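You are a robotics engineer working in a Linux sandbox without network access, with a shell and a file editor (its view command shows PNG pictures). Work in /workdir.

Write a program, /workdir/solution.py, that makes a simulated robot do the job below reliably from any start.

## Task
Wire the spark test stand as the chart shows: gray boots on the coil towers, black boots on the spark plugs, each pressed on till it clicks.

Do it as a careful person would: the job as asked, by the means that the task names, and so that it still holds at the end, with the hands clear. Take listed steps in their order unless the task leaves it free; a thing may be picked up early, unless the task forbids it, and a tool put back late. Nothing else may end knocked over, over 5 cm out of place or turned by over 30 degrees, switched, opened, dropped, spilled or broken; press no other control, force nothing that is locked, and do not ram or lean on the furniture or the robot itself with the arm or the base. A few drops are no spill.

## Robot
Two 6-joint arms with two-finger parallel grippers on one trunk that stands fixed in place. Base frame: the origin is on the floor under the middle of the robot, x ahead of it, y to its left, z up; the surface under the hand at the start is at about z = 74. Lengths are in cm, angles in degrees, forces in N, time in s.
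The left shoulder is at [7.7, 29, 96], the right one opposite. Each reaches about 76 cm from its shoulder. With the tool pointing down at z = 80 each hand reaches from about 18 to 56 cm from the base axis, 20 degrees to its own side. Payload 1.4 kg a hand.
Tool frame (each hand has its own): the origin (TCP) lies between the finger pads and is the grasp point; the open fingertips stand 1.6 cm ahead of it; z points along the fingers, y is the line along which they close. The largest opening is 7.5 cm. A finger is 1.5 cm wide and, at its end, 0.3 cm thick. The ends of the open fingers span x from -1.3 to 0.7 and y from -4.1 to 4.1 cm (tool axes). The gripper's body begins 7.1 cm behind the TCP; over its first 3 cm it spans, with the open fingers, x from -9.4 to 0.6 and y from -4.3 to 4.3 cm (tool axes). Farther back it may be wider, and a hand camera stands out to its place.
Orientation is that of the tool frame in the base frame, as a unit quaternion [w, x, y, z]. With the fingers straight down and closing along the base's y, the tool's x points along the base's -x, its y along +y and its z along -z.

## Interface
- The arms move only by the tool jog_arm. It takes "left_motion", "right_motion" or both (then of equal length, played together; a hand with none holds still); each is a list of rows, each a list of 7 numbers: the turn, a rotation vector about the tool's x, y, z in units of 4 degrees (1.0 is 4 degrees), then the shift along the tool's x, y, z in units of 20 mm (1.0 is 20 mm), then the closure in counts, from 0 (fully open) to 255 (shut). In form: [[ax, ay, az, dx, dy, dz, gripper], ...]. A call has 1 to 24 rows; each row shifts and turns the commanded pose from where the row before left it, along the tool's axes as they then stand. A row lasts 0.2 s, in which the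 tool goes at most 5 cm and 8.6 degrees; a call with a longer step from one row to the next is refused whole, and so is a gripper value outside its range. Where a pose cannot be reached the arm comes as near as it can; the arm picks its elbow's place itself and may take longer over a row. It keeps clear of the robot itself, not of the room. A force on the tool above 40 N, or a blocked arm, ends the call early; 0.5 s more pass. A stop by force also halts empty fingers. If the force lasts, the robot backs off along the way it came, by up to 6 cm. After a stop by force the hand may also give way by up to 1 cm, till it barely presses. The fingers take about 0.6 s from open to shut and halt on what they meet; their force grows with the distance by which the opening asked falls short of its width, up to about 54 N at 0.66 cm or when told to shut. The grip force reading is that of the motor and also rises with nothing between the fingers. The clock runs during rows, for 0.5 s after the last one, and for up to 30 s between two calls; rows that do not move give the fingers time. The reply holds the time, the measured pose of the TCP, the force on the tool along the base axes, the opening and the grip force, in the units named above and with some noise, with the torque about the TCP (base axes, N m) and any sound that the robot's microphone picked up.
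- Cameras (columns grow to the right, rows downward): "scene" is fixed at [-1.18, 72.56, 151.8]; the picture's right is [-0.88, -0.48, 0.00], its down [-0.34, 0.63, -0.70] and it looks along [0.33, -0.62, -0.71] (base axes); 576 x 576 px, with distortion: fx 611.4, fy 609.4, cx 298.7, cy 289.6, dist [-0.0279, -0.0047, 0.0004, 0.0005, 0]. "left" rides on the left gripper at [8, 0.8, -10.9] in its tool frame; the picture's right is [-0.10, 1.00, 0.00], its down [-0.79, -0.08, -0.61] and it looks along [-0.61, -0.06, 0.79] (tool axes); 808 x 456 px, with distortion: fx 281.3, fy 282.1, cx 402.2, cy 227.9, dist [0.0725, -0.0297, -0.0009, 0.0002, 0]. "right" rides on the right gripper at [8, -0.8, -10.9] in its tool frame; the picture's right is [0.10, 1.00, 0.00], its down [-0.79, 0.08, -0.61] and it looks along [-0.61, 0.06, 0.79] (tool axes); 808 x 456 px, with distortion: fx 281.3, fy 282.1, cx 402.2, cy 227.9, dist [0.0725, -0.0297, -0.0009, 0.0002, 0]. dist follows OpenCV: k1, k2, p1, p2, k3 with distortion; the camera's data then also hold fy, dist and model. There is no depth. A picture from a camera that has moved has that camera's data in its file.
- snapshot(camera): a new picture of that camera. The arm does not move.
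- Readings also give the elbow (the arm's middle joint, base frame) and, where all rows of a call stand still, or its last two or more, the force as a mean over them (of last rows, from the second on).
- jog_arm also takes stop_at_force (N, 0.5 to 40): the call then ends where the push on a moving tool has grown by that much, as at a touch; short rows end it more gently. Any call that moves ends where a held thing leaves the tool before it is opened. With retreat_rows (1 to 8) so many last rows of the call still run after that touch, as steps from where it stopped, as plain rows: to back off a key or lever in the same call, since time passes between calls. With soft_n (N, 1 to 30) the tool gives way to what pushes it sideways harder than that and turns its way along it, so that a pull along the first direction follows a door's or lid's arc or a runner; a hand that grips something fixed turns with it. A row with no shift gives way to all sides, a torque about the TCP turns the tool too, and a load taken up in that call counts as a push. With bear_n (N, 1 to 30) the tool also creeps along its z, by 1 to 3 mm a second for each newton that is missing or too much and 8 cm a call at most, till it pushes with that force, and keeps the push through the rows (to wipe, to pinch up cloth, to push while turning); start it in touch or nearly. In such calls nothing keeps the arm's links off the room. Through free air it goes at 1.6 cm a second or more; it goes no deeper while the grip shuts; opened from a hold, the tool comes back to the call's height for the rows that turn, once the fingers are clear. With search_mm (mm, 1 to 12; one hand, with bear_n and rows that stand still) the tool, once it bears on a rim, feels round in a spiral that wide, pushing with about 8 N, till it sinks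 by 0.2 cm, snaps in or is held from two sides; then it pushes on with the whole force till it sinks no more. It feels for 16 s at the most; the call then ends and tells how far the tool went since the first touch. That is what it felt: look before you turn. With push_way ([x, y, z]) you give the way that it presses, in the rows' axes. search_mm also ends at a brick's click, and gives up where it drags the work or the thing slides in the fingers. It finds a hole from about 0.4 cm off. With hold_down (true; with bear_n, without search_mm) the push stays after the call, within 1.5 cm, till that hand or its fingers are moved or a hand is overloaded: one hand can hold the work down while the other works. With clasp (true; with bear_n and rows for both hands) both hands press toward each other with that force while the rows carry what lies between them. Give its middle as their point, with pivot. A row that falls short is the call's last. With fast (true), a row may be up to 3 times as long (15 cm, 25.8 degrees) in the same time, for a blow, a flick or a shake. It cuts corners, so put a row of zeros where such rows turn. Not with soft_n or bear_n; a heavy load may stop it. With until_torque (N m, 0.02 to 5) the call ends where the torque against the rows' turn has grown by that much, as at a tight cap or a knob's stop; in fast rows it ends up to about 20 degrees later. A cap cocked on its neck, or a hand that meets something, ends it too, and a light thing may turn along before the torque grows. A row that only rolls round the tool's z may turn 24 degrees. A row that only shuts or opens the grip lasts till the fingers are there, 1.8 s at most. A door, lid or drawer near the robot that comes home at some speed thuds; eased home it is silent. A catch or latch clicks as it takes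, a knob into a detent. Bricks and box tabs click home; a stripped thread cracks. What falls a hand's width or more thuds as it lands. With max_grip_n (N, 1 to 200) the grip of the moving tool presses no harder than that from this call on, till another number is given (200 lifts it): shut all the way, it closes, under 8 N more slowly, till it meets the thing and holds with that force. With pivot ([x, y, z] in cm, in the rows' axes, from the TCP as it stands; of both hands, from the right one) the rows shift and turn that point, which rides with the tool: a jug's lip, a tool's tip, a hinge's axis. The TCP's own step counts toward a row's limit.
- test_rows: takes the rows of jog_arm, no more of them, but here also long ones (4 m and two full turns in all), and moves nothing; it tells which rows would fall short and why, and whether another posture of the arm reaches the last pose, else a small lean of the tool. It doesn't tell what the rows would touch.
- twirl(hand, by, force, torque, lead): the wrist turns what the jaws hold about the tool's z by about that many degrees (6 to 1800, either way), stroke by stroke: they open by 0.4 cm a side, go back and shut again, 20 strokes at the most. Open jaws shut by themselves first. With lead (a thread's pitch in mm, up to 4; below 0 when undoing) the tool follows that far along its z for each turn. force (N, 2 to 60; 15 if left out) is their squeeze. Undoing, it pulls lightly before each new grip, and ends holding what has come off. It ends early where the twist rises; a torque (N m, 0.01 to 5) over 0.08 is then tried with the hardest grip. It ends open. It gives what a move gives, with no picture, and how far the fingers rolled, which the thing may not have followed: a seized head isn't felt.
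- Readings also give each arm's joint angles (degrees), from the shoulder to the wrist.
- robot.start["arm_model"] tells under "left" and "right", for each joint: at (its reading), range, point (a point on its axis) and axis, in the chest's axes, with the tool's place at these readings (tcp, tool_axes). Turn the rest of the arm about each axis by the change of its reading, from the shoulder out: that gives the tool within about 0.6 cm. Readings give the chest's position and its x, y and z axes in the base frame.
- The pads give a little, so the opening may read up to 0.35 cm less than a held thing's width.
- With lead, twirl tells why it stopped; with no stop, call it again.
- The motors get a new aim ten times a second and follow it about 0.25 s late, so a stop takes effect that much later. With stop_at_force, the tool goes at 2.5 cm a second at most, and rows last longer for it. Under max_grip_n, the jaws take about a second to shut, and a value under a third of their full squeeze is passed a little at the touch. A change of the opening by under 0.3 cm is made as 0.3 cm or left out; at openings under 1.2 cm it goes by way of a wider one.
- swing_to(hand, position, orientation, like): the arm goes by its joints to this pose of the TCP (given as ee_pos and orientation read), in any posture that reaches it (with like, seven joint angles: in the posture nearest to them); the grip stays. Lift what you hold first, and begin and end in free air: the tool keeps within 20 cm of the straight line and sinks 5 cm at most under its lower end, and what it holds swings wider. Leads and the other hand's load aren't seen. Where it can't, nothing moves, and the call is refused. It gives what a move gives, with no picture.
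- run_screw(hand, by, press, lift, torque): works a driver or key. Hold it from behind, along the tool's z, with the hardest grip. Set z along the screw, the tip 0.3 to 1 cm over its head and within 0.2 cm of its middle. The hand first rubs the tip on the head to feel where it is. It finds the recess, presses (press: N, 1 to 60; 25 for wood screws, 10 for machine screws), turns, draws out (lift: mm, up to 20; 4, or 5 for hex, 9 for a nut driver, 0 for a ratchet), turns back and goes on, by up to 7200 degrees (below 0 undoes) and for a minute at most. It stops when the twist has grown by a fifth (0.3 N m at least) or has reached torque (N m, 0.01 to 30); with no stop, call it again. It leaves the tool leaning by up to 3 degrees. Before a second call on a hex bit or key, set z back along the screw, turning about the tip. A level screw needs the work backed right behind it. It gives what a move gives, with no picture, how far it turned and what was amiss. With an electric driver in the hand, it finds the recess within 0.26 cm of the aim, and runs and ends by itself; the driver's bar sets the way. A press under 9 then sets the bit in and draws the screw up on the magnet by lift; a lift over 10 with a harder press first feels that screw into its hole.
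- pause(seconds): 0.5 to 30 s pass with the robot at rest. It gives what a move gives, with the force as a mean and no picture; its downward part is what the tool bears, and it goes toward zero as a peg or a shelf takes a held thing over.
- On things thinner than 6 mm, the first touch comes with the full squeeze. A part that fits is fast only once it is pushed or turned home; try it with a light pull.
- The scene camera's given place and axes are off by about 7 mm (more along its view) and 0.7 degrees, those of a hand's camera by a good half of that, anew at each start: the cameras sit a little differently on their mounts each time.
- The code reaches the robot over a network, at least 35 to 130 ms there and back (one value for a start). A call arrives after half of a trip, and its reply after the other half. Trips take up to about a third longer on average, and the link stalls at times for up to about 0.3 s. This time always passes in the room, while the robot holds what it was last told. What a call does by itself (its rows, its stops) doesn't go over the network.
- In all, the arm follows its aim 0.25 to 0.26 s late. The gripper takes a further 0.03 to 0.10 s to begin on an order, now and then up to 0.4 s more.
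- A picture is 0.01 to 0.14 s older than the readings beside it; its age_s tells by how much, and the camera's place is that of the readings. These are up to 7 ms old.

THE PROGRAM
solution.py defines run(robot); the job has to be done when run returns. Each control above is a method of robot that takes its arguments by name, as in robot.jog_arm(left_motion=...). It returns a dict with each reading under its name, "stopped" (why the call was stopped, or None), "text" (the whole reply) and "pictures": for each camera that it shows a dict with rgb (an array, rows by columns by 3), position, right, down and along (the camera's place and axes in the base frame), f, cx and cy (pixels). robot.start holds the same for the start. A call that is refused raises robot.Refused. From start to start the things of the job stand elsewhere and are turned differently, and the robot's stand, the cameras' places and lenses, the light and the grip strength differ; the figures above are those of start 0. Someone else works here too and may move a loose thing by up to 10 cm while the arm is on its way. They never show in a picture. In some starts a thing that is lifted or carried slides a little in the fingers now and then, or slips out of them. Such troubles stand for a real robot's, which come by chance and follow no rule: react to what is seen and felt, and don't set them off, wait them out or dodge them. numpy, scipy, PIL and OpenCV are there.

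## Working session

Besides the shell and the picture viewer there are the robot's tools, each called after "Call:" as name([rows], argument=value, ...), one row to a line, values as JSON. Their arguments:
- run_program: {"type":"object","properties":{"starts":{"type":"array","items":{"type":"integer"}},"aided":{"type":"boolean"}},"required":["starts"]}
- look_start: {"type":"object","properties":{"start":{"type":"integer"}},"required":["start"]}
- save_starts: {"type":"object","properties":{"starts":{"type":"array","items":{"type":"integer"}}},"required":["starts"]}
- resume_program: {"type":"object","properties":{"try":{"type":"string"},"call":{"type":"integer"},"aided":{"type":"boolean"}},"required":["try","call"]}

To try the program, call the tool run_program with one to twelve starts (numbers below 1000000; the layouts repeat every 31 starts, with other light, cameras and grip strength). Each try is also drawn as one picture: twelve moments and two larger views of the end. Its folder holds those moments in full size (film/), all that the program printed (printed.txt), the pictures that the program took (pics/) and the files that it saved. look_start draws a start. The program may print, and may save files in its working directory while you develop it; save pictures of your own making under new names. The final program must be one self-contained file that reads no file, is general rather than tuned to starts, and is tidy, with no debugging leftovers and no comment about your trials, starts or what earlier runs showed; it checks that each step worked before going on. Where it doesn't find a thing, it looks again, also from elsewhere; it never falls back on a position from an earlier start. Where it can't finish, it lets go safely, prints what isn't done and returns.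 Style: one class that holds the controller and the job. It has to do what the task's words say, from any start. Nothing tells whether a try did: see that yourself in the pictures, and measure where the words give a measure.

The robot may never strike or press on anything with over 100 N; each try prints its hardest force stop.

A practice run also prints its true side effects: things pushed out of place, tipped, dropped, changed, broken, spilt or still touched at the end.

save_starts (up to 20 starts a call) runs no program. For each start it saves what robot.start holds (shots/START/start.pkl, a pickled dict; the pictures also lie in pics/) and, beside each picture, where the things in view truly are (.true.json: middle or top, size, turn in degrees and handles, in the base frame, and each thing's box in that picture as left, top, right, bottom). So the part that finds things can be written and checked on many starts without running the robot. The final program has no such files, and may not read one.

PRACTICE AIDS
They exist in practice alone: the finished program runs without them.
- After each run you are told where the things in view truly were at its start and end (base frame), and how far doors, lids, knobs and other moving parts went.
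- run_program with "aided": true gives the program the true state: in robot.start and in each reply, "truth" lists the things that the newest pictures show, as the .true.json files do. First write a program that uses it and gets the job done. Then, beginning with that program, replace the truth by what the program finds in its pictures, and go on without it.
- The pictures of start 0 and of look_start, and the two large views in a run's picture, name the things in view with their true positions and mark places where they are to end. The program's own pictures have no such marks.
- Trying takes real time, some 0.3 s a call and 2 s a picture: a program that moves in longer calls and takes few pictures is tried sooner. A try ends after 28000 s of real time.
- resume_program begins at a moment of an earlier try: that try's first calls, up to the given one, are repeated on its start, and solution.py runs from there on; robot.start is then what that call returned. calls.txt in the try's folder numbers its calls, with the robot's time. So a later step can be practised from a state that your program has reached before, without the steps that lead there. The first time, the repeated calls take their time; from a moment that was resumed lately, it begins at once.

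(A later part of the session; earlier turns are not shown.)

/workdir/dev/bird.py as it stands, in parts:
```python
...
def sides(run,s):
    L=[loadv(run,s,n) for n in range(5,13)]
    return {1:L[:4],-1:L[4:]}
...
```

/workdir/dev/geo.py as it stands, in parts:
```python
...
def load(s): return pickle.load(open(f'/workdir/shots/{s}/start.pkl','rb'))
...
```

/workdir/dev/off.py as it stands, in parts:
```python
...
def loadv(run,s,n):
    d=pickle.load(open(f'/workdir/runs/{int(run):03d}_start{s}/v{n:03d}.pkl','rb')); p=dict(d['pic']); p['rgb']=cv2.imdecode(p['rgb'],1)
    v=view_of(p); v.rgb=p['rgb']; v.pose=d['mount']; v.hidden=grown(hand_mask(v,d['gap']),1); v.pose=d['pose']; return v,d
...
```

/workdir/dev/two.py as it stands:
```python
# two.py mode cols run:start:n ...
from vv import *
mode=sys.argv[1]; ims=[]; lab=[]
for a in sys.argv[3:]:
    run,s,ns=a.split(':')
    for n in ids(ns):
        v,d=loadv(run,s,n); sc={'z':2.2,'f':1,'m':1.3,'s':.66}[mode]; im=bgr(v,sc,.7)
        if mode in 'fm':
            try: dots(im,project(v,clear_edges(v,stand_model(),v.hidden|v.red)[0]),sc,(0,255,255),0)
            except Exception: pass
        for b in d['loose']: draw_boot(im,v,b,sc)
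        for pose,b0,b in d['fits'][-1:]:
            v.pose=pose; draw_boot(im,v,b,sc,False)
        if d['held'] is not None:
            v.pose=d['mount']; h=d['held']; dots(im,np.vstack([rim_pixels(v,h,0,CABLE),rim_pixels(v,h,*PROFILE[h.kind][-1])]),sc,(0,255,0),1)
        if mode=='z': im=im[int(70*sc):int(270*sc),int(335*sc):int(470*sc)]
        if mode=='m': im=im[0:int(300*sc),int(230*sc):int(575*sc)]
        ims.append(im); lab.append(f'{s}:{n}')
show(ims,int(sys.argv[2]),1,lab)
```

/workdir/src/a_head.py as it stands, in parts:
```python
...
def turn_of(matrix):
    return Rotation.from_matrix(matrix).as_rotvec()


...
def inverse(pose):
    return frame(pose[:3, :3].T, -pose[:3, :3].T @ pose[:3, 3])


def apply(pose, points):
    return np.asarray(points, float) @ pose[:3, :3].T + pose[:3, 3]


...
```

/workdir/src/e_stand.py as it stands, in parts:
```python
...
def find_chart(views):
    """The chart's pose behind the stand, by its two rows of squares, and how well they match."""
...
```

View /workdir/dev/z.png

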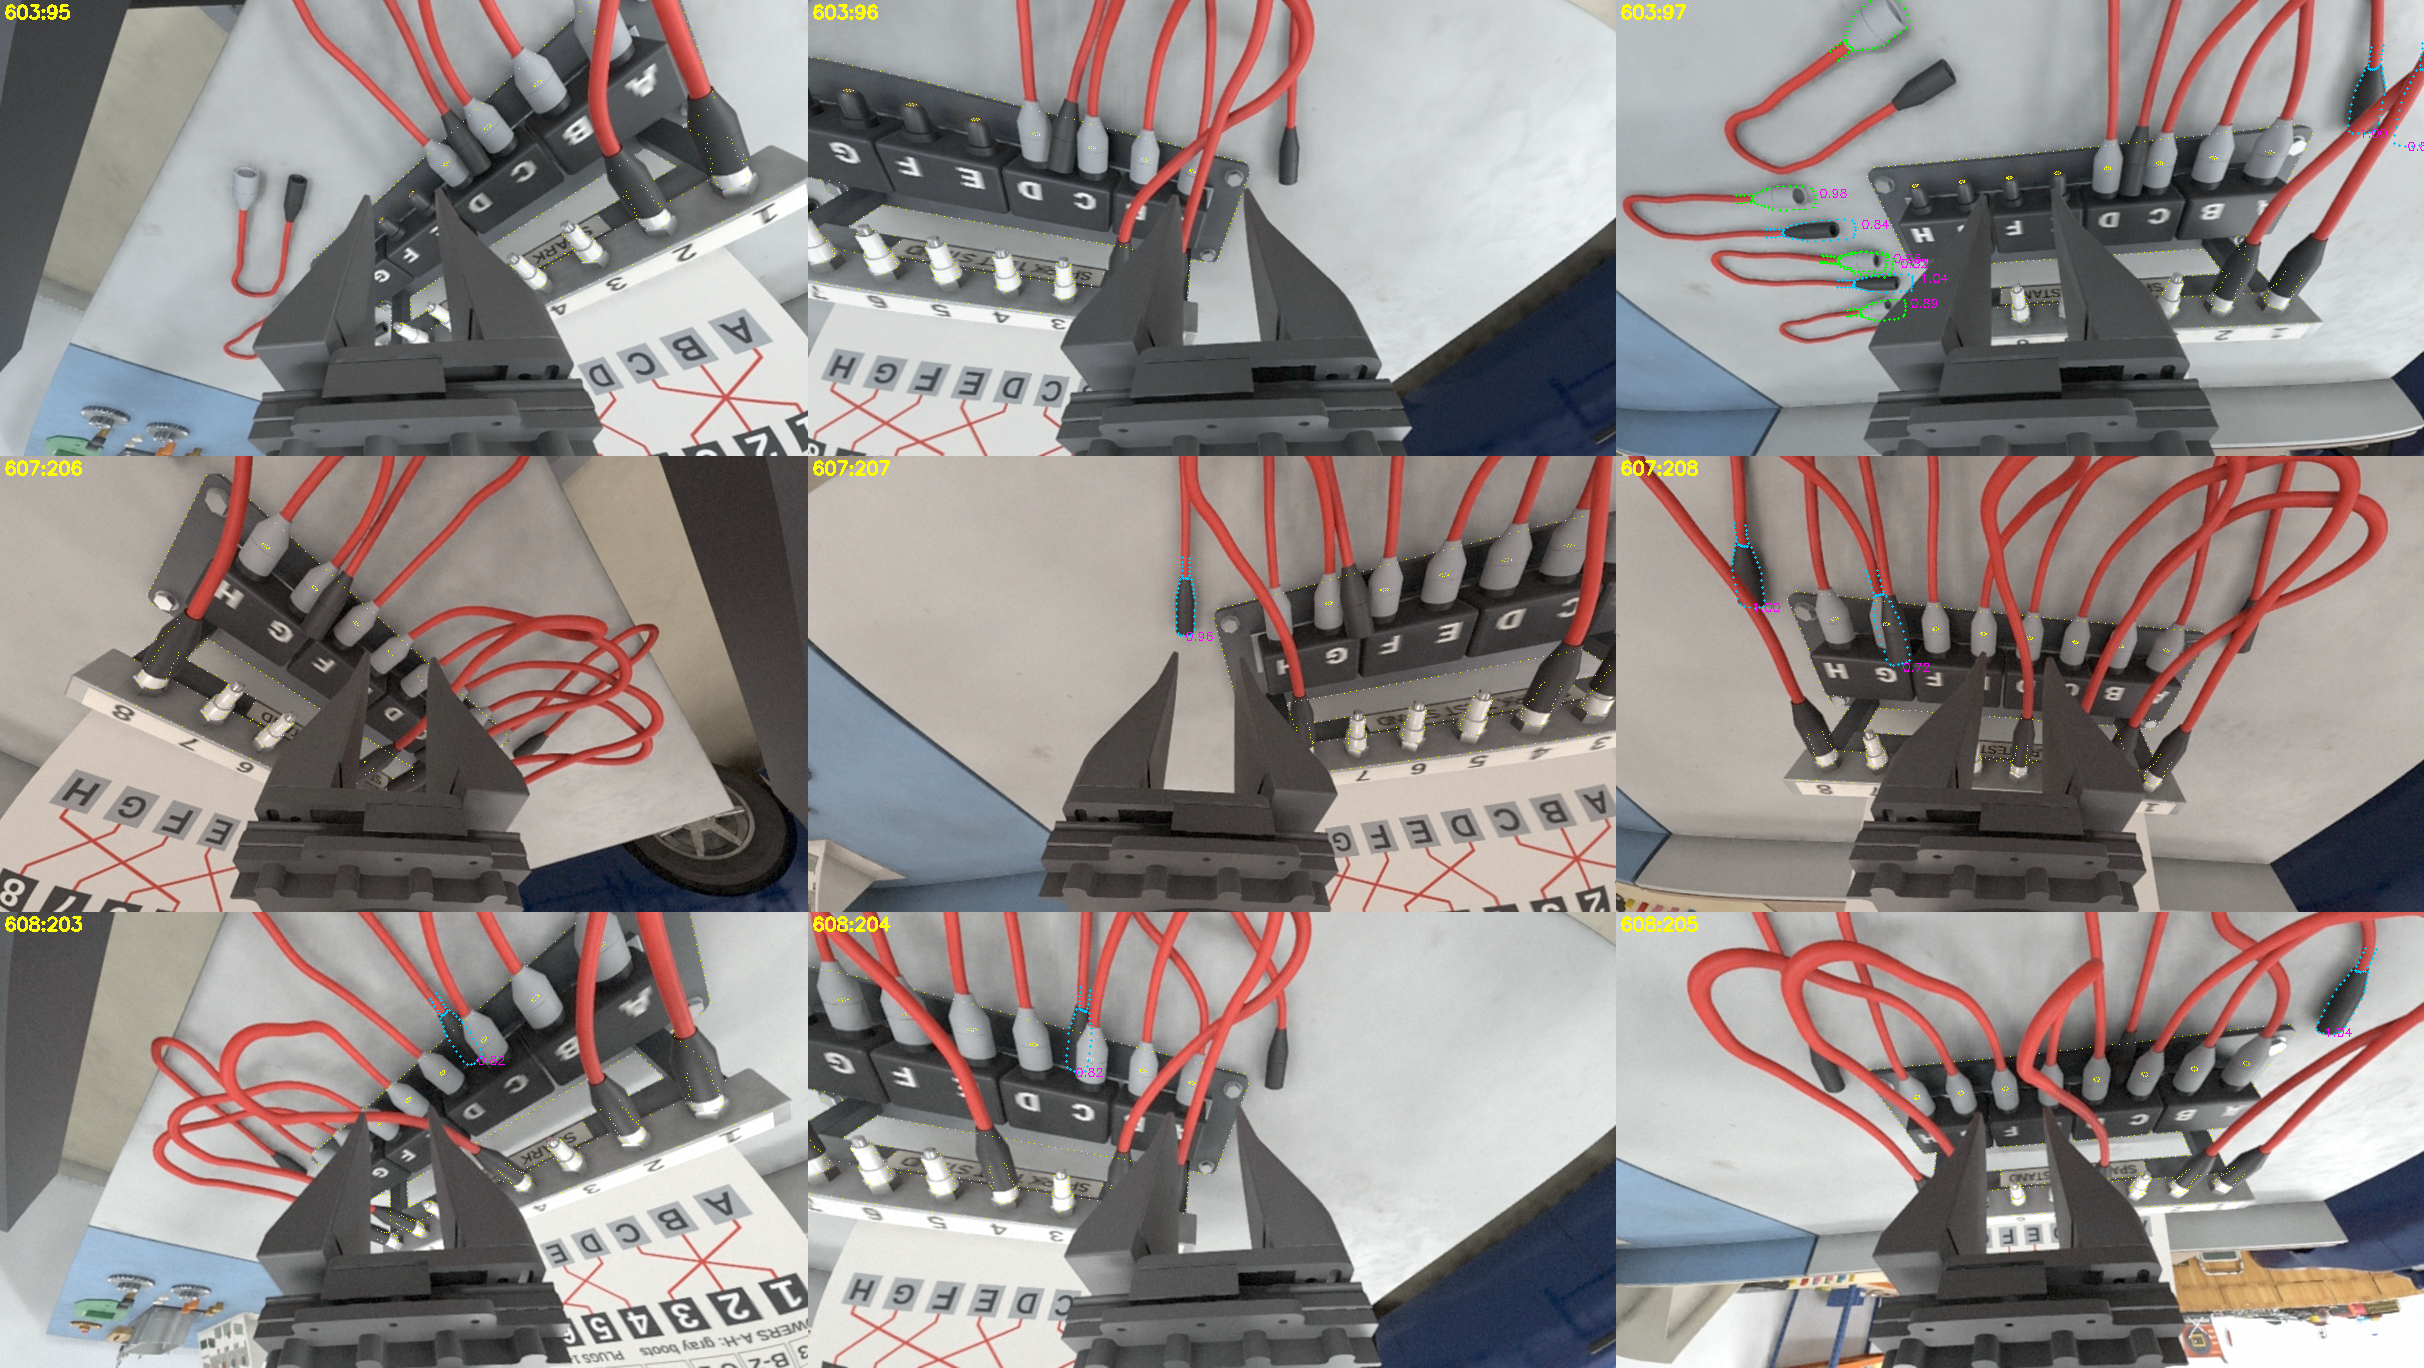

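```bash
cd /workdir; ls -d runs/*start477 runs/*start105 runs/*start12 runs/*start43 2>/dev/null; r=$(ls -d runs/*start477 | tail -1); cat $r/printed.txt; grep -n "== op\|#\|!!" $r/log.txt | cut -c1-170 | head -70
```

```text
runs/019_start12
runs/022_start12
runs/023_start12
runs/026_start43
runs/029_start105
runs/034_start477
move A A: the fingers missed the cable
move A A: the fingers didn't get down beside the boot
move A A: the cable isn't where it was seen
move A A: the boot isn't where it was seen
move A A: no loose lead was found
move A A: no loose lead was found
move A 3: the gray boot isn't on its tower
op 24 t 1955.7 real 3590 14 on
9:== op 0 D->D c10 t22 real 24
24:    # LEAD look 8 g[18.92 24.93  1.04] yaw-103 up2 m1.04 wing 1 ends 2 others 3
63:      !! call 52 None ['heard: snap']
69:== op 1 D->3 c56 t107 real 232
75:    # BLACK look 16 b[-4.77 11.1   0.86] yaw33 up-1 m1.04
85:    # DRAW b[-4.77 11.1   0.86] yaw33 up-1 m1.04 (-1, -4, 0) left 0.0 [-8.77  8.48  1.67] y33 l0 p-1
86:    # PINCH look 17
99:    # BLACK look 19 b[-4.71 11.3   0.89] yaw35 up-1 m1.04
109:    # DRAW b[-4.71 11.3   0.89] yaw35 up-1 m1.04 (-1, -4, 0) left 0.0 [-8.61  8.53  1.67] y35 l-0 p-1
110:    # PINCH look 20
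123:    # BLACK look 22 b[-4.69 11.54  0.87] yaw35 up-1 m1.04
166:== op 2 E->E c127 t216 real 421
181:    # LEAD look 33 g[-10.74 -23.34   1.17] yaw90 up-0 m1.04 wing -1 ends 2 others 3
219:      !! call 167 None ['heard: snap']
225:== op 3 E->4 c171 t297 real 553
231:    # BLACK look 41 b[-3.1  -9.21  1.17] yaw-18 up2 m0.99
267:      !! call 207 None ['heard: snap']
273:== op 4 F->F c211 t350 real 649
286:    # LEAD look 51 g[  0.46 -29.23   0.79] yaw81 up1 m1.04 wing -1 ends 2 others 2
324:      !! call 250 None ['heard: snap']
330:== op 5 F->5 c255 t416 real 770
336:    # BLACK look 59 b[ -3.09 -13.74   0.88] yaw-19 up-0 m1.01
374:== op 6 G->G c292 t464 real 870
386:    # LEAD look 69 g[  9.99 -24.37   0.61] yaw113 up3 m1.04 wing -1 ends 2 others 1
423:      !! call 330 None ['heard: snap']
429:== op 7 G->6 c334 t528 real 961
435:    # BLACK look 77 b[ -3.09 -17.46   0.86] yaw-18 up1 m1.01
474:== op 8 H->H c373 t578 real 1030
485:    # LEAD look 87 g[ 24.46 -26.67   0.37] yaw84 up3 m1.04 wing -1 ends 2 others 0
487:    # PINCHPLAN cost 0.80 [ 22.31 -39.78   1.98] y79 l-10 p12
500:    # LAY (-1, -0.0)
516:    # LEAD look 94 g[ -7.07 -25.92   0.86] yaw90 up0 m1.04 wing -1 ends 2 others 0
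554:      !! call 435 None ['heard: snap']
560:== op 9 G->8 c439 t679 real 1182
601:      !! call 474 None ['heard: snap']
607:== op 10 F->7 c479 t723 real 1259
647:      !! call 511 None ['heard: snap']
653:== op 11 D->6 c515 t762 real 1332
693:      !! call 549 None ['heard: snap']
699:== op 12 H->5 c554 t804 real 1427
705:    # BLACK look 117 b[ -2.09 -22.43   0.78] yaw-21 up-1 m1.04
742:      !! call 590 None ['heard: snap']
748:== op 13 C->C c595 t858 real 1539
762:    # LEAD look 127 g[-6.24 13.6   0.87] yaw-117 up2 m1.02 wing 1 ends 2 others 2
801:      !! call 638 None ['heard: snap']
807:== op 14 C->3 c642 t936 real 1689
813:    # BLACK look 135 b[-4.91 14.5   0.95] yaw38 up-1 m0.81
852:== op 15 B->B c680 t986 real 1789
864:    # LEAD look 145 g[-0.4  25.19  0.78] yaw-93 up0 m1.04 wing 1 ends 2 others 1
902:      !! call 720 None ['heard: snap']
908:== op 16 B->2 c724 t1052 real 1957
914:    # BLACK look 153 b[-3.06 17.32  0.82] yaw19 up-1 m1.04
952:      !! call 761 None ['heard: snap']
958:== op 17 A->A c766 t1107 real 2082
969:    # LEAD look 163 g[21.73 14.46  0.33] yaw-130 up6 m1.04 wing 1 ends 2 others 0
971:    # PINCHPLAN cost 0.88 [30.48 26.01  1.8 ] y24 l0 p36
973:    # PINCH look 164
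992:    # LEAD look 168 g[13.66 33.06  0.88] yaw-122 up1 m1.04 wing 1 ends 2 others 0
994:    # PINCHPLAN cost 0.72 [22.49 44.54  1.82] y28 l0 p24
996:    # PINCH look 169
1015:    # LEAD look 173 g[10.97 38.56  0.91] yaw-125 up0 m1.04 wing 1 ends 2 others 0
1017:    # PINCHPLAN cost 0.76 [20.41 49.45  1.82] y27 l0 p24
1019:    # PINCH look 174
1038:    # LEAD look 178 g[ 8.41 38.8   0.94] yaw-121 up1 m1.04 wing 1 ends 2 others 0
1040:    # PINCHPLAN cost 0.65 [15.45 49.84  1.77] y54 l0 p12
1042:    # PINCH look 179
1061:    # LEAD look 183 g[ 7.73 38.68  0.93] yaw-124 up0 m1.04 wing 1 ends 2 others 0
1063:    # PINCHPLAN cost 0.69 [17.74 51.36  1.82] y11 l0 p24
1065:    # PINCH look 184
1084:    # LEAD look 188 g[ 8.34 41.31  1.01] yaw-149 up-1 m1.02 wing -1 ends 2 others 0
```

Call:
look_start(start=12)

```text
t: 0.0
left_ee_pos: [26.49, 45.95, 101.05]
left_orientation: [0.0, -0.002, 1.0, 0.004]
left_force: [-0.3, 1.0, -0.3]
left_moment: [-0.01, 0.01, -0.05]
left_finger_gap: 7.5
left_gripper_force: 0.0
left_joint angles: [-32.5, 5.2, 0.0, 92.2, 82.3, 90.5, -32.3]
left_elbow: [9.71, 32.32, 122.31]
right_ee_pos: [25.86, -46.7, 101.03]
right_orientation: [0.0, 0.004, 1.0, -0.004]
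right_force: [-0.4, -0.7, 0.2]
right_moment: [-0.01, 0.02, -0.03]
right_finger_gap: 7.5
right_gripper_force: 0.1
right_joint angles: [-34.3, 4.9, 0.0, 92.6, 82.2, 90.5, -33.9]
right_elbow: [9.51, -32.4, 122.3]
chest position: [-0.02, -0.0, 96.0]
chest axes: [[1.0, -0.0002, 0.0], [0.0002, 1.0, 0.0], [0.0, 0.0, 1.0]]
pictures: runs/040_start12/pics/000_scene.png, runs/040_start12/pics/000_right.png, runs/040_start12/pics/000_left.png
```

```bash
cd /workdir/dev; python two.py f 2 34:477:160,161,163,164,166,168; cd ..; python -c "
import cv2
a=cv2.imread('runs/040_start12/pics/000_scene.png'); b=cv2.imread('runs/040_start12/pics/000_left.png')
a=cv2.resize(a,None,fx=2,fy=2,interpolation=cv2.INTER_CUBIC); b=cv2.resize(b,None,fx=1152/456,fy=1152/456,interpolation=cv2.INTER_CUBIC)[:,:1300]
cv2.imwrite('dev/y.png',cv2.hconcat([a,b]))"
```

```text
(no output)
```

View /workdir/dev/z.png

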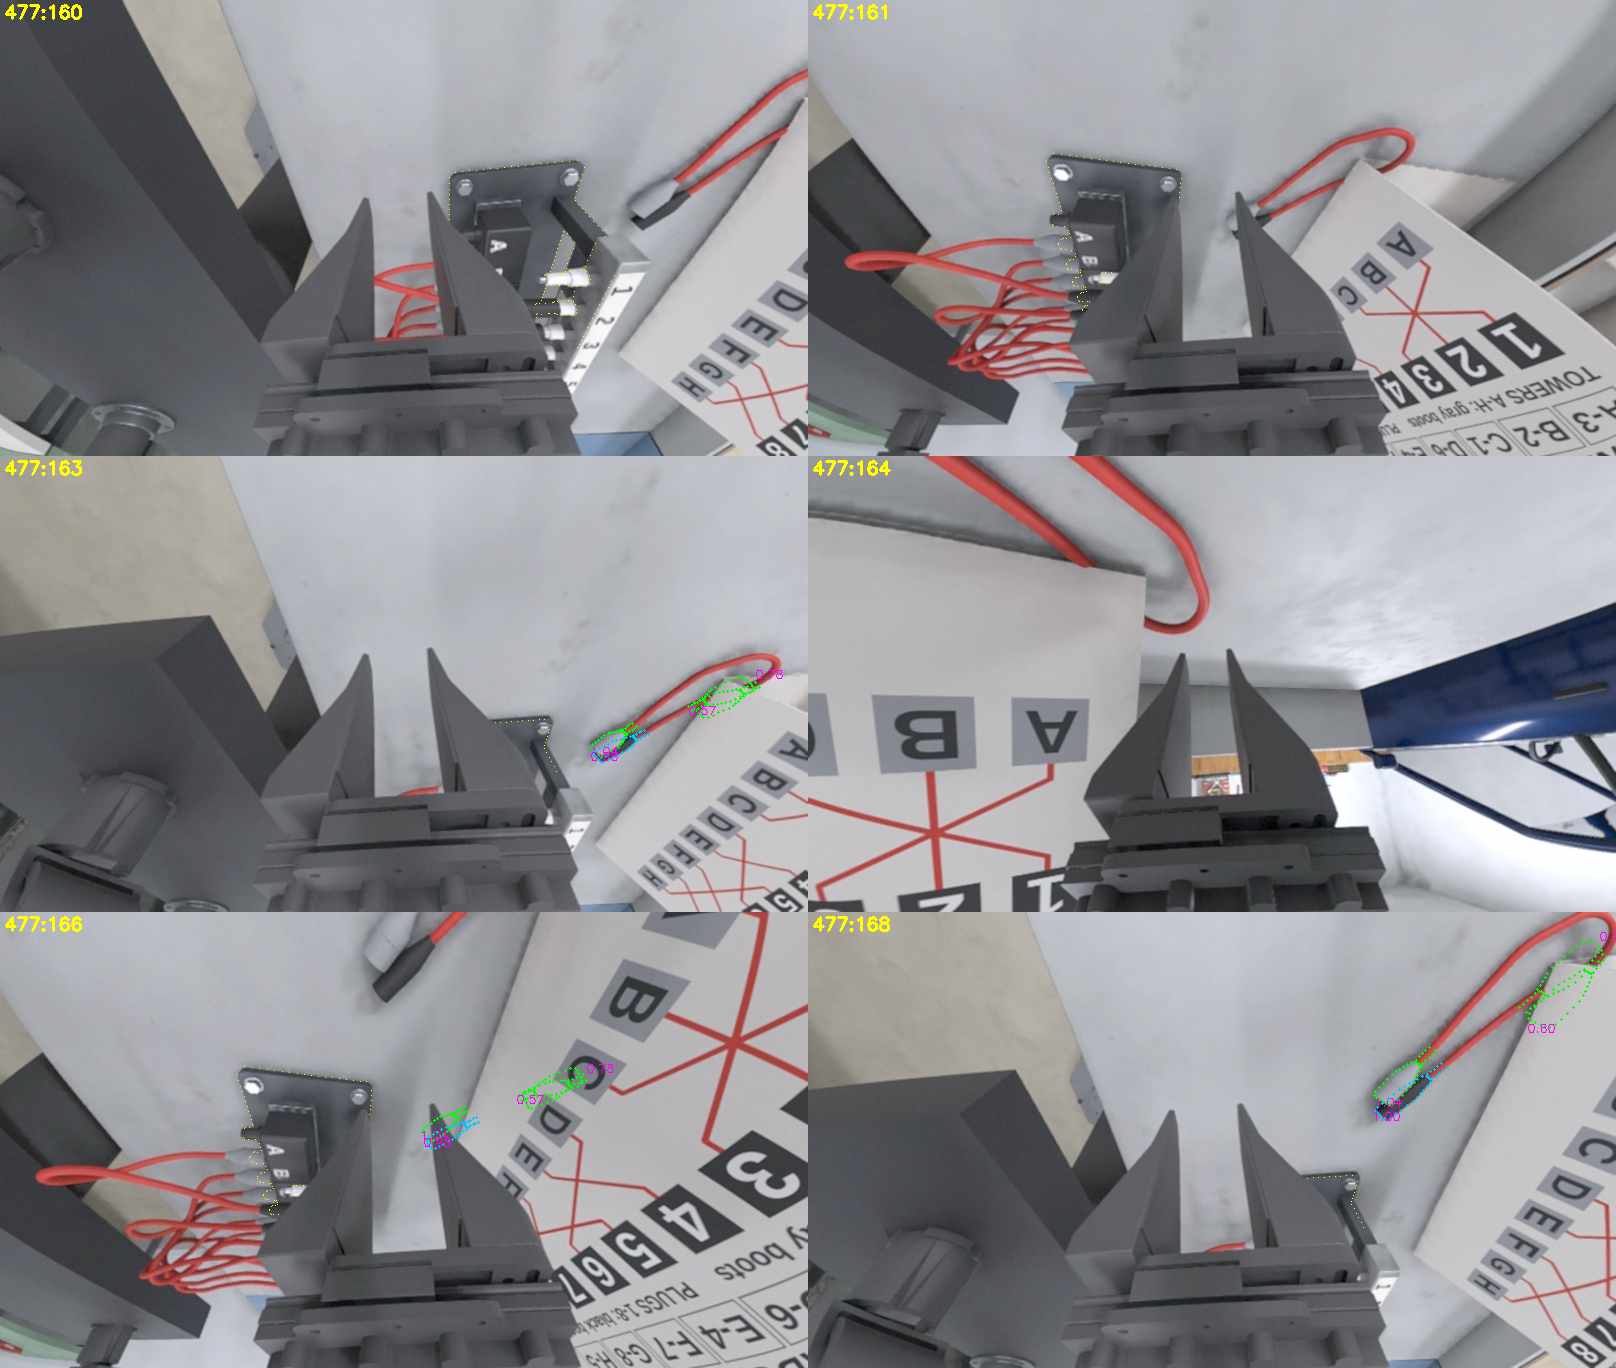

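View /workdir/dev/y.png

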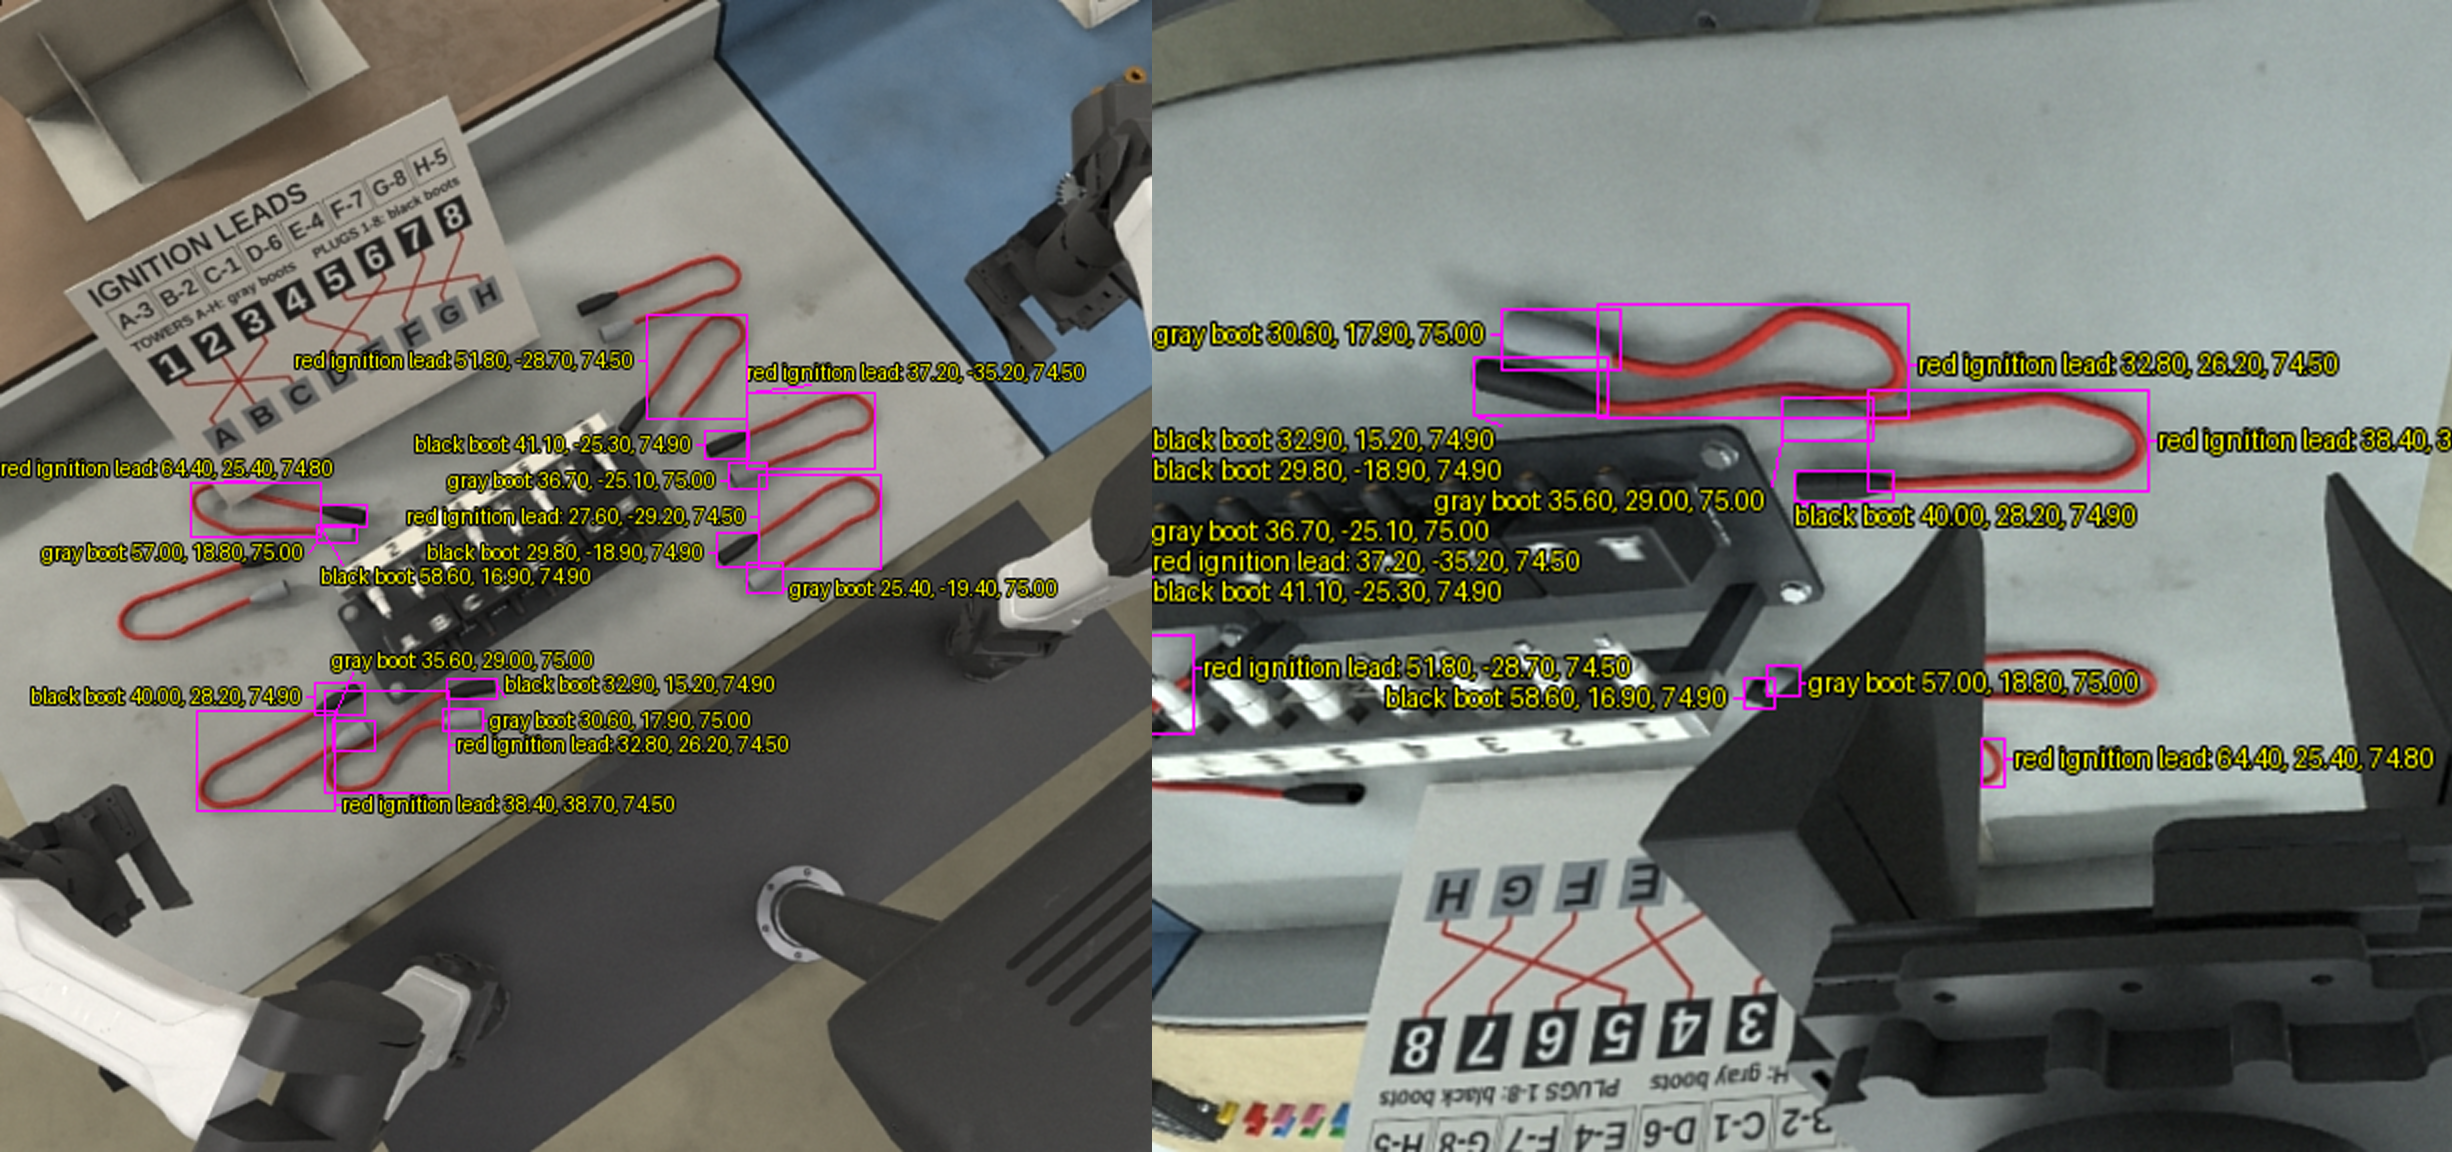

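```bash
cd /workdir; grep -n -B2 -A32 "def on_chart" src/*.py | cut -d- -f3- | head -70; grep -n -A14 "def attitude" src/*.py | cut -d- -f3-; cat > dev/t94.py <<'E'
exec(open('/workdir/dev/off.py').read())
import glob
for r,s in ((34,477),(29,105),(26,43),(23,12)):
    for f in sorted(glob.glob(f'/workdir/runs/{r:03d}_start{s}/leads*.pkl'))[:8]:
        n=int(f[-7:-4]); L=pickle.load(open(f,'rb'))
        leads=[l for l in [L['best']]+L['lying'] if l]
        if leads[0].points[:,1].mean()<0: continue
        V=[loadv(r,s,k)[0] for k in L['shots']]; c,m=find_chart(V)
        print(r,s,n,'chart',c[:3,3],round(np.degrees(turn_of(c[:3,:3])[2]),1),round(m,2),len(leads))
        for l in leads:
            p=apply(inverse(c),l.points); d=np.minimum(p[:,0],19.5-abs(p[:,1]))
            if d.max()>-4: print('     depth',d.max().round(2),'at',p[d.argmax()],list(l.boots), p[max(d.argmax()-6,0):d.argmax()+7:2,:2].round(1).tolist())
E
time python dev/t94.py
```

```text
src/e_stand.py:91:def on_chart(aside, up):
    """Points of the chart's face in its frame, whose origin is at the middle of its foot."""
    return np.stack(np.broadcast_arrays(up * np.sin(CHART_TILT), aside, up * np.cos(CHART_TILT)), axis=-1).reshape(-1, 3)


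def find_chart(views):
    """The chart's pose behind the stand, by its two rows of squares, and how well they match."""
    aside, up = np.meshgrid(np.arange(-20.6, 20.7, 1.212), (3, 7.3, 9.3, 11.5, 15.8, 17.7, 19.7))
    in_square = (np.abs(aside % 4.85 - 2.425) < 1.7) & (np.abs(aside) < 19)
    shades = np.select([in_square & (abs(up - 8.3) < 2), in_square & (up > 17)], [0.5, 0.3], 0.8).ravel()
    levels, best = [cv2.GaussianBlur(np.log(view.light + 15), (0, 0), 2) for view in views], np.array([30.0, 0, 0])
    for spans, counts in (((5, 12, 0.2), (11, 31, 11)), ((1.5, 5.6, 0.04), (9, 37, 7))):
        trials = best + np.array(list(itertools.product(*(np.linspace(-s, s, n) for s, n in zip(spans, counts)))))
        placed = on_chart(aside, up) @ about(2, -trials[:, 2]) + trials[:, None] * [1, 1, 0]
        scores, shares = np.stack([correlation(view, level, view.hidden, project(view, placed), shades)
                                   for view, level in zip(views, levels)], axis=1)
        match = (scores * shares).sum(axis=0) / np.maximum(shares.sum(axis=0), 0.5)
        best = trials[match.argmax()]
    return frame(about(2, best[2]), best * [1, 1, 0]), match.max()
src/c_arm.py:25:def attitude(yaw=0.0, pitch=0.0, roll=0.0):
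    """Tool axes: fingers down, tipped ahead by pitch, leant about the heading by roll (degrees)."""
    return about(2, np.radians(yaw)) @ about(0, np.radians(roll)) @ about(1, -np.radians(pitch)) @ DOWN


def mirrored(hand, poses):
    """The right arm is the mirror image of the left one."""
    flip = np.array([1, HANDS[hand], 1, 1])
    return poses * flip * flip[:, None]


def joints_for(hand, poses, errors=0.0):
    """Joint readings for tool poses, and how far (rad) they stay from a limit; negative out of reach."""
    poses = mirrored(hand, poses)
    wrist = poses[..., :3, 3] + poses[..., :3, :3] @ WRIST - BASE
34 477 8 chart [29.62  3.02 -0.  ] -2.3 0.88 4
     depth 0.79 at [ 0.79 18.57  0.58] ['gray', 'black'] [[-2.7, 15.3], [-1.7, 16.5], [-0.5, 17.6], [0.8, 18.6], [2.0, 19.6], [3.3, 20.6], [4.0, 21.9]]
34 477 127 chart [30.    2.71 -0.  ] -1.5 0.8 3
     depth -0.52 at [-0.52 20.   -2.6 ] ['black', 'gray'] [[3.1, 22.6], [2.2, 21.6], [0.8, 20.8], [-0.5, 20.0], [-1.6, 18.9], [-2.8, 17.9], [-3.9, 16.9]]
34 477 145 chart [30.    2.71 -0.  ] -2.3 0.86 2
     depth 0.94 at [ 1.03 18.56 -0.24] ['gray', 'black'] [[-2.5, 15.4], [-1.4, 16.5], [-0.2, 17.5], [1.0, 18.6], [2.3, 19.6], [3.6, 20.4], [4.1, 21.8]]
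29 105 8 chart [29.62  2.71 -0.  ] -2.3 0.93 5
     depth 0.42 at [ 0.42 19.06  0.75] ['gray', 'black'] [[-2.9, 15.6], [-1.9, 16.8], [-0.7, 18.0], [0.4, 19.1], [1.6, 20.1], [3.1, 20.8], [3.6, 22.2]]
     depth 1.68 at [ 2.23 17.82 -0.33] ['black', 'gray'] [[4.4, 21.8], [4.1, 20.3], [3.4, 18.9], [2.2, 17.8], [0.9, 16.9], [-0.3, 15.9], [-1.4, 14.7]]
29 105 119 chart [30.   2.4 -0. ] -1.5 0.91 5
     depth 0.63 at [ 0.98 18.87  0.28] ['gray', 'black'] [[-2.7, 15.8], [-1.5, 16.8], [-0.2, 17.8], [1.0, 18.9], [2.2, 19.9], [3.6, 20.6], [4.1, 22.1]]
     depth 4.15 at [13.01 15.35 -7.53] ['gray'] [[10.4, 17.1], [11.2, 16.5], [12.1, 15.9], [13.0, 15.4]]
     depth 0.57 at [ 0.57 18.6   0.75] ['gray'] [[-0.7, 17.7], [0.6, 18.6], [1.9, 19.5], [3.2, 20.6], [4.1, 22.0]]
29 105 137 chart [30.   2.4 -0. ] -1.5 0.92 3
     depth 0.63 at [ 0.94 18.87  0.25] ['gray', 'black'] [[-2.7, 15.8], [-1.5, 16.8], [-0.3, 17.8], [0.9, 18.9], [2.2, 19.8], [3.5, 20.7], [4.0, 22.1]]
     depth 1.72 at [ 1.72  6.64 -5.72] ['gray'] [[-1.1, 8.5], [-0.1, 7.9], [0.8, 7.3], [1.7, 6.6]]
26 43 8 chart [29.62  2.71 -0.  ] -1.5 0.91 5
     depth 0.39 at [ 0.65 19.11  0.72] ['gray', 'black'] [[-2.8, 15.7], [-1.7, 16.9], [-0.6, 18.1], [0.6, 19.1], [1.9, 20.1], [3.2, 20.9], [3.6, 22.4]]
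     depth 1.79 at [ 1.8  17.71 -0.16] ['black', 'gray'] [[4.4, 21.5], [3.9, 20.0], [2.9, 18.8], [1.8, 17.7], [0.5, 16.8], [-0.7, 15.8], [-1.8, 14.6]]
23 12 8 chart [29.62  2.71 -0.  ] -1.5 0.91 4
     depth 0.52 at [ 1.15 18.98  1.2 ] ['black', 'gray'] [[4.4, 22.3], [3.7, 20.9], [2.4, 19.9], [1.1, 19.0], [-0.2, 18.2], [-1.5, 17.2], [-2.4, 15.9]]
23 12 13 chart [23.5  10.89  0.  ] 11.5 0.48 3
real	0m12.740s
user	0m11.969s
sys	0m0.901s
```

```bash
cd /workdir; grep -n "CHART_TILT =" src/*.py; python - <<'E'
import json,glob
for f in glob.glob('/workdir/shots/12/pics/*scene*.true.json'):
    T=json.load(open(f)); T=T['things'] if isinstance(T,dict) else T
    for t in T:
        if 'boot' not in t['name'] and 'lead' not in t['name']: print(t)
E
cat > dev/t95.py <<'E'
exec(open('/workdir/dev/off.py').read())
import glob,re
seen=set()
for d in sorted(glob.glob('/workdir/runs/03[3-9]_start*'),reverse=True):
    r,s=map(int,re.findall(r'(\d+)_start(\d+)',d)[0]); sides=set()
    for f in sorted(glob.glob(d+'/leads*.pkl')):
        n=int(f[-7:-4]); L=pickle.load(open(f,'rb'))
        leads=[l for l in [L['best']]+L['lying'] if l and l.points[:,0].max()>25]
        side=np.sign(L['best'].points[:,1].mean())
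        if not leads or side in sides or (s%31,side) in seen: continue
        sides.add(side); seen.add((s%31,side))
        try: V=[loadv(r,s,k)[0] for k in L['shots']]
        except Exception: continue
        c,m=find_chart(V)
        for l in leads:
            p=apply(inverse(c),l.points); dd=np.minimum(p[:,0],19.5-abs(p[:,1]))
            if dd.max()>-2.5: print(r,s,'L',s%31,n,c[:2,3],round(m,2),'depth',dd.max().round(2),'at',p[dd.argmax()],list(l.boots),flush=True)
print(sorted(seen))
E
time python dev/t95.py
```

```text
src/e_stand.py:9:CHART_TILT = np.radians(30)
39 615 L 26 50 [27.5   7.96] 0.87 depth -1.84 at [-1.84 18.77 -0.24] ['black', 'gray']
39 602 L 13 8 [28.62  5.42] 0.9 depth -0.26 at [-0.26 19.65  0.32] ['gray', 'black']
39 600 L 11 8 [29.38  4.49] 0.89 depth -2.28 at [-2.28 21.22  0.25] ['gray', 'black']
38 559 L 1 8 [28.    4.31] 0.91 depth -0.35 at [-0.35 19.07  0.41] ['black', 'gray']
37 555 L 28 107 [30.75 -2.89] 0.8 depth -1.14 at [ -1.14 -19.92  -1.23] ['black', 'gray']
37 547 L 20 102 [29.75  4.93] 0.79 depth -2.45 at [ -2.45 -21.36   0.02] ['black', 'gray']
37 542 L 15 107 [29.62 -9.42] 0.82 depth 0.61 at [  0.61 -18.64  -0.13] ['black', 'gray']
37 529 L 2 126 [28.38  5.91] 0.88 depth 1.45 at [  1.45 -16.74  -9.36] ['gray']
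34 477 L 12 8 [29.62  3.02] 0.88 depth 0.79 at [ 0.79 18.57  0.58] ['gray', 'black']
[(0, -1.0), (1, -1.0), (1, 1.0), (2, -1.0), (2, 1.0), (3, -1.0), (3, 1.0), (4, -1.0), (4, 1.0), (5, -1.0), (5, 1.0), (6, -1.0), (7, -1.0), (7, 1.0), (8, 1.0), (9, -1.0), (10, -1.0), (10, 1.0), (11, -1.0), (11, 1.0), (12, -1.0), (12, 1.0), (13, -1.0), (13, 1.0), (14, -1.0), (14, 1.0), (15, -1.0), (15, 1.0), (16, -1.0), (16, 1.0), (17, 1.0), (18, 1.0), (19, -1.0), (19, 1.0), (20, -1.0), (20, 1.0), (21, -1.0), (21, 1.0), (22, -1.0), (22, 1.0), (23, -1.0), (24, -1.0), (25, -1.0), (25, 1.0), (26, -1.0), (26, 1.0), (27, -1.0), (27, 1.0), (28, -1.0), (28, 1.0), (29, -1.0), (29, 1.0), (30, -1.0), (30, 1.0)]
real	1m25.539s
user	1m19.768s
sys	0m5.663s
```

```bash
cd /workdir/dev; cat ../runs/037_start542/printed.txt; grep -n "== op\|#\|!!" ../runs/037_start542/log.txt | cut -c1-150 | sed -n 28,80p; python two.py f 3 37:542:104,105,107 39:602:5,6,8 38:559:5,6,8; python - <<'E'
import json,glob
for s in (12,15):
  for f in glob.glob(f'/workdir/shots/{s}/*/*scene*true.json')+glob.glob(f'/workdir/shots/{s}/*scene*true.json'):
    T=json.load(open(f)); T=T['things'] if isinstance(T,dict) else T
    print({t['name'] for t in T})
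E
```

```text
move A A: the fingers missed the cable
All leads are wired.
op 23 t 1392.6 real 2356 16 on
386:      !! call 315 stopped in row 3 (left hand): the force on the tool changed by as much as was asked; the commanded pose now lies on the row's li
392:      !! swing 325
406:    # LEAD look 80 g[22.75 31.25  0.36] yaw-99 up3 m1.04 wing 1 crossed False ends 2 others 0
445:      !! call 367 None ['heard: snap']
456:    # BLACK look 88 b[-1.93 21.92  0.79] yaw19 up-1 m1.04
458:== op 8 B->2 c376 t545 real 835
499:      !! call 411 None ['heard: snap']
505:== op 9 C->1 c416 t588 real 911
545:      !! call 450 None ['heard: snap']
551:== op 10 D->3 c455 t628 real 983
594:== op 11 E->E c490 t664 real 1043
609:    # LEAD look 107 g[ 19.5  -22.97   0.57] yaw84 up1 m1.04 wing -1 crossed False ends 2 others 3
648:      !! call 534 None ['heard: snap']
654:== op 12 E->4 c539 t741 real 1157
660:    # BLACK look 115 b[ -4.91 -10.41   0.85] yaw-27 up-1 m1.01
698:      !! call 577 None ['heard: snap']
704:== op 13 F->F c582 t795 real 1243
717:    # LEAD look 125 g[ -6.98 -23.93   1.12] yaw115 up-1 m1.04 wing -1 crossed False ends 2 others 2
756:      !! call 625 None ['heard: snap']
762:== op 14 F->5 c630 t865 real 1372
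768:    # BLACK look 133 b[ -4.51 -15.53   1.67] yaw-28 up-2 m1.04
815:== op 15 G->G c671 t917 real 1466
827:    # LEAD look 143 g[ -7.93 -12.45   1.13] yaw94 up-0 m0.97 wing -1 crossed False ends 2 others 1
866:      !! call 712 None ['heard: snap']
872:== op 16 G->6 c717 t983 real 1587
878:    # BLACK look 151 b[ -3.04 -16.27   1.12] yaw-9 up1 m1.03
916:== op 17 H->H c755 t1032 real 1663
927:    # LEAD look 161 g[ 24.01 -15.19   0.11] yaw97 up2 m1.04 wing -1 crossed False ends 2 others 0
966:      !! call 797 None ['heard: snap']
977:    # BLACK look 169 b[ -1.54 -21.7    0.86] yaw-16 up-1 m1.04
979:== op 18 G->8 c806 t1109 real 1791
1020:      !! call 841 None ['heard: snap']
1026:== op 19 F->7 c846 t1153 real 1878
1070:      !! call 883 None ['heard: snap']
1076:== op 20 D->6 c888 t1196 real 1965
1119:      !! call 924 None ['heard: snap']
1125:== op 21 H->5 c929 t1238 real 2052
1131:    # BLACK look 186 b[ -1.54 -21.72   0.89] yaw-16 up-1 m1.04
1168:      !! call 967 None ['heard: snap']
1174:== op 22 A->3 c972 t1297 real 2179
1181:    # BLACK look 194 b[-1.91 21.94  0.82] yaw19 up-1 m1.04
1218:      !! call 1009 None ['heard: snap']
1224:== op 23 inspect look 201
1237:    # INSPECT 1:2.16 2:2.20 3:2.23 4:2.14 5:2.11 6:2.14 7:2.15 8:2.14 A:1.54 B:1.71 C:1.71 D:1.69 E:1.72 F:1.73 G:1.70 H:1.72
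{'black boot', 'gray boot', 'red ignition lead'}
{'black boot', 'gray boot', 'red ignition lead'}
```

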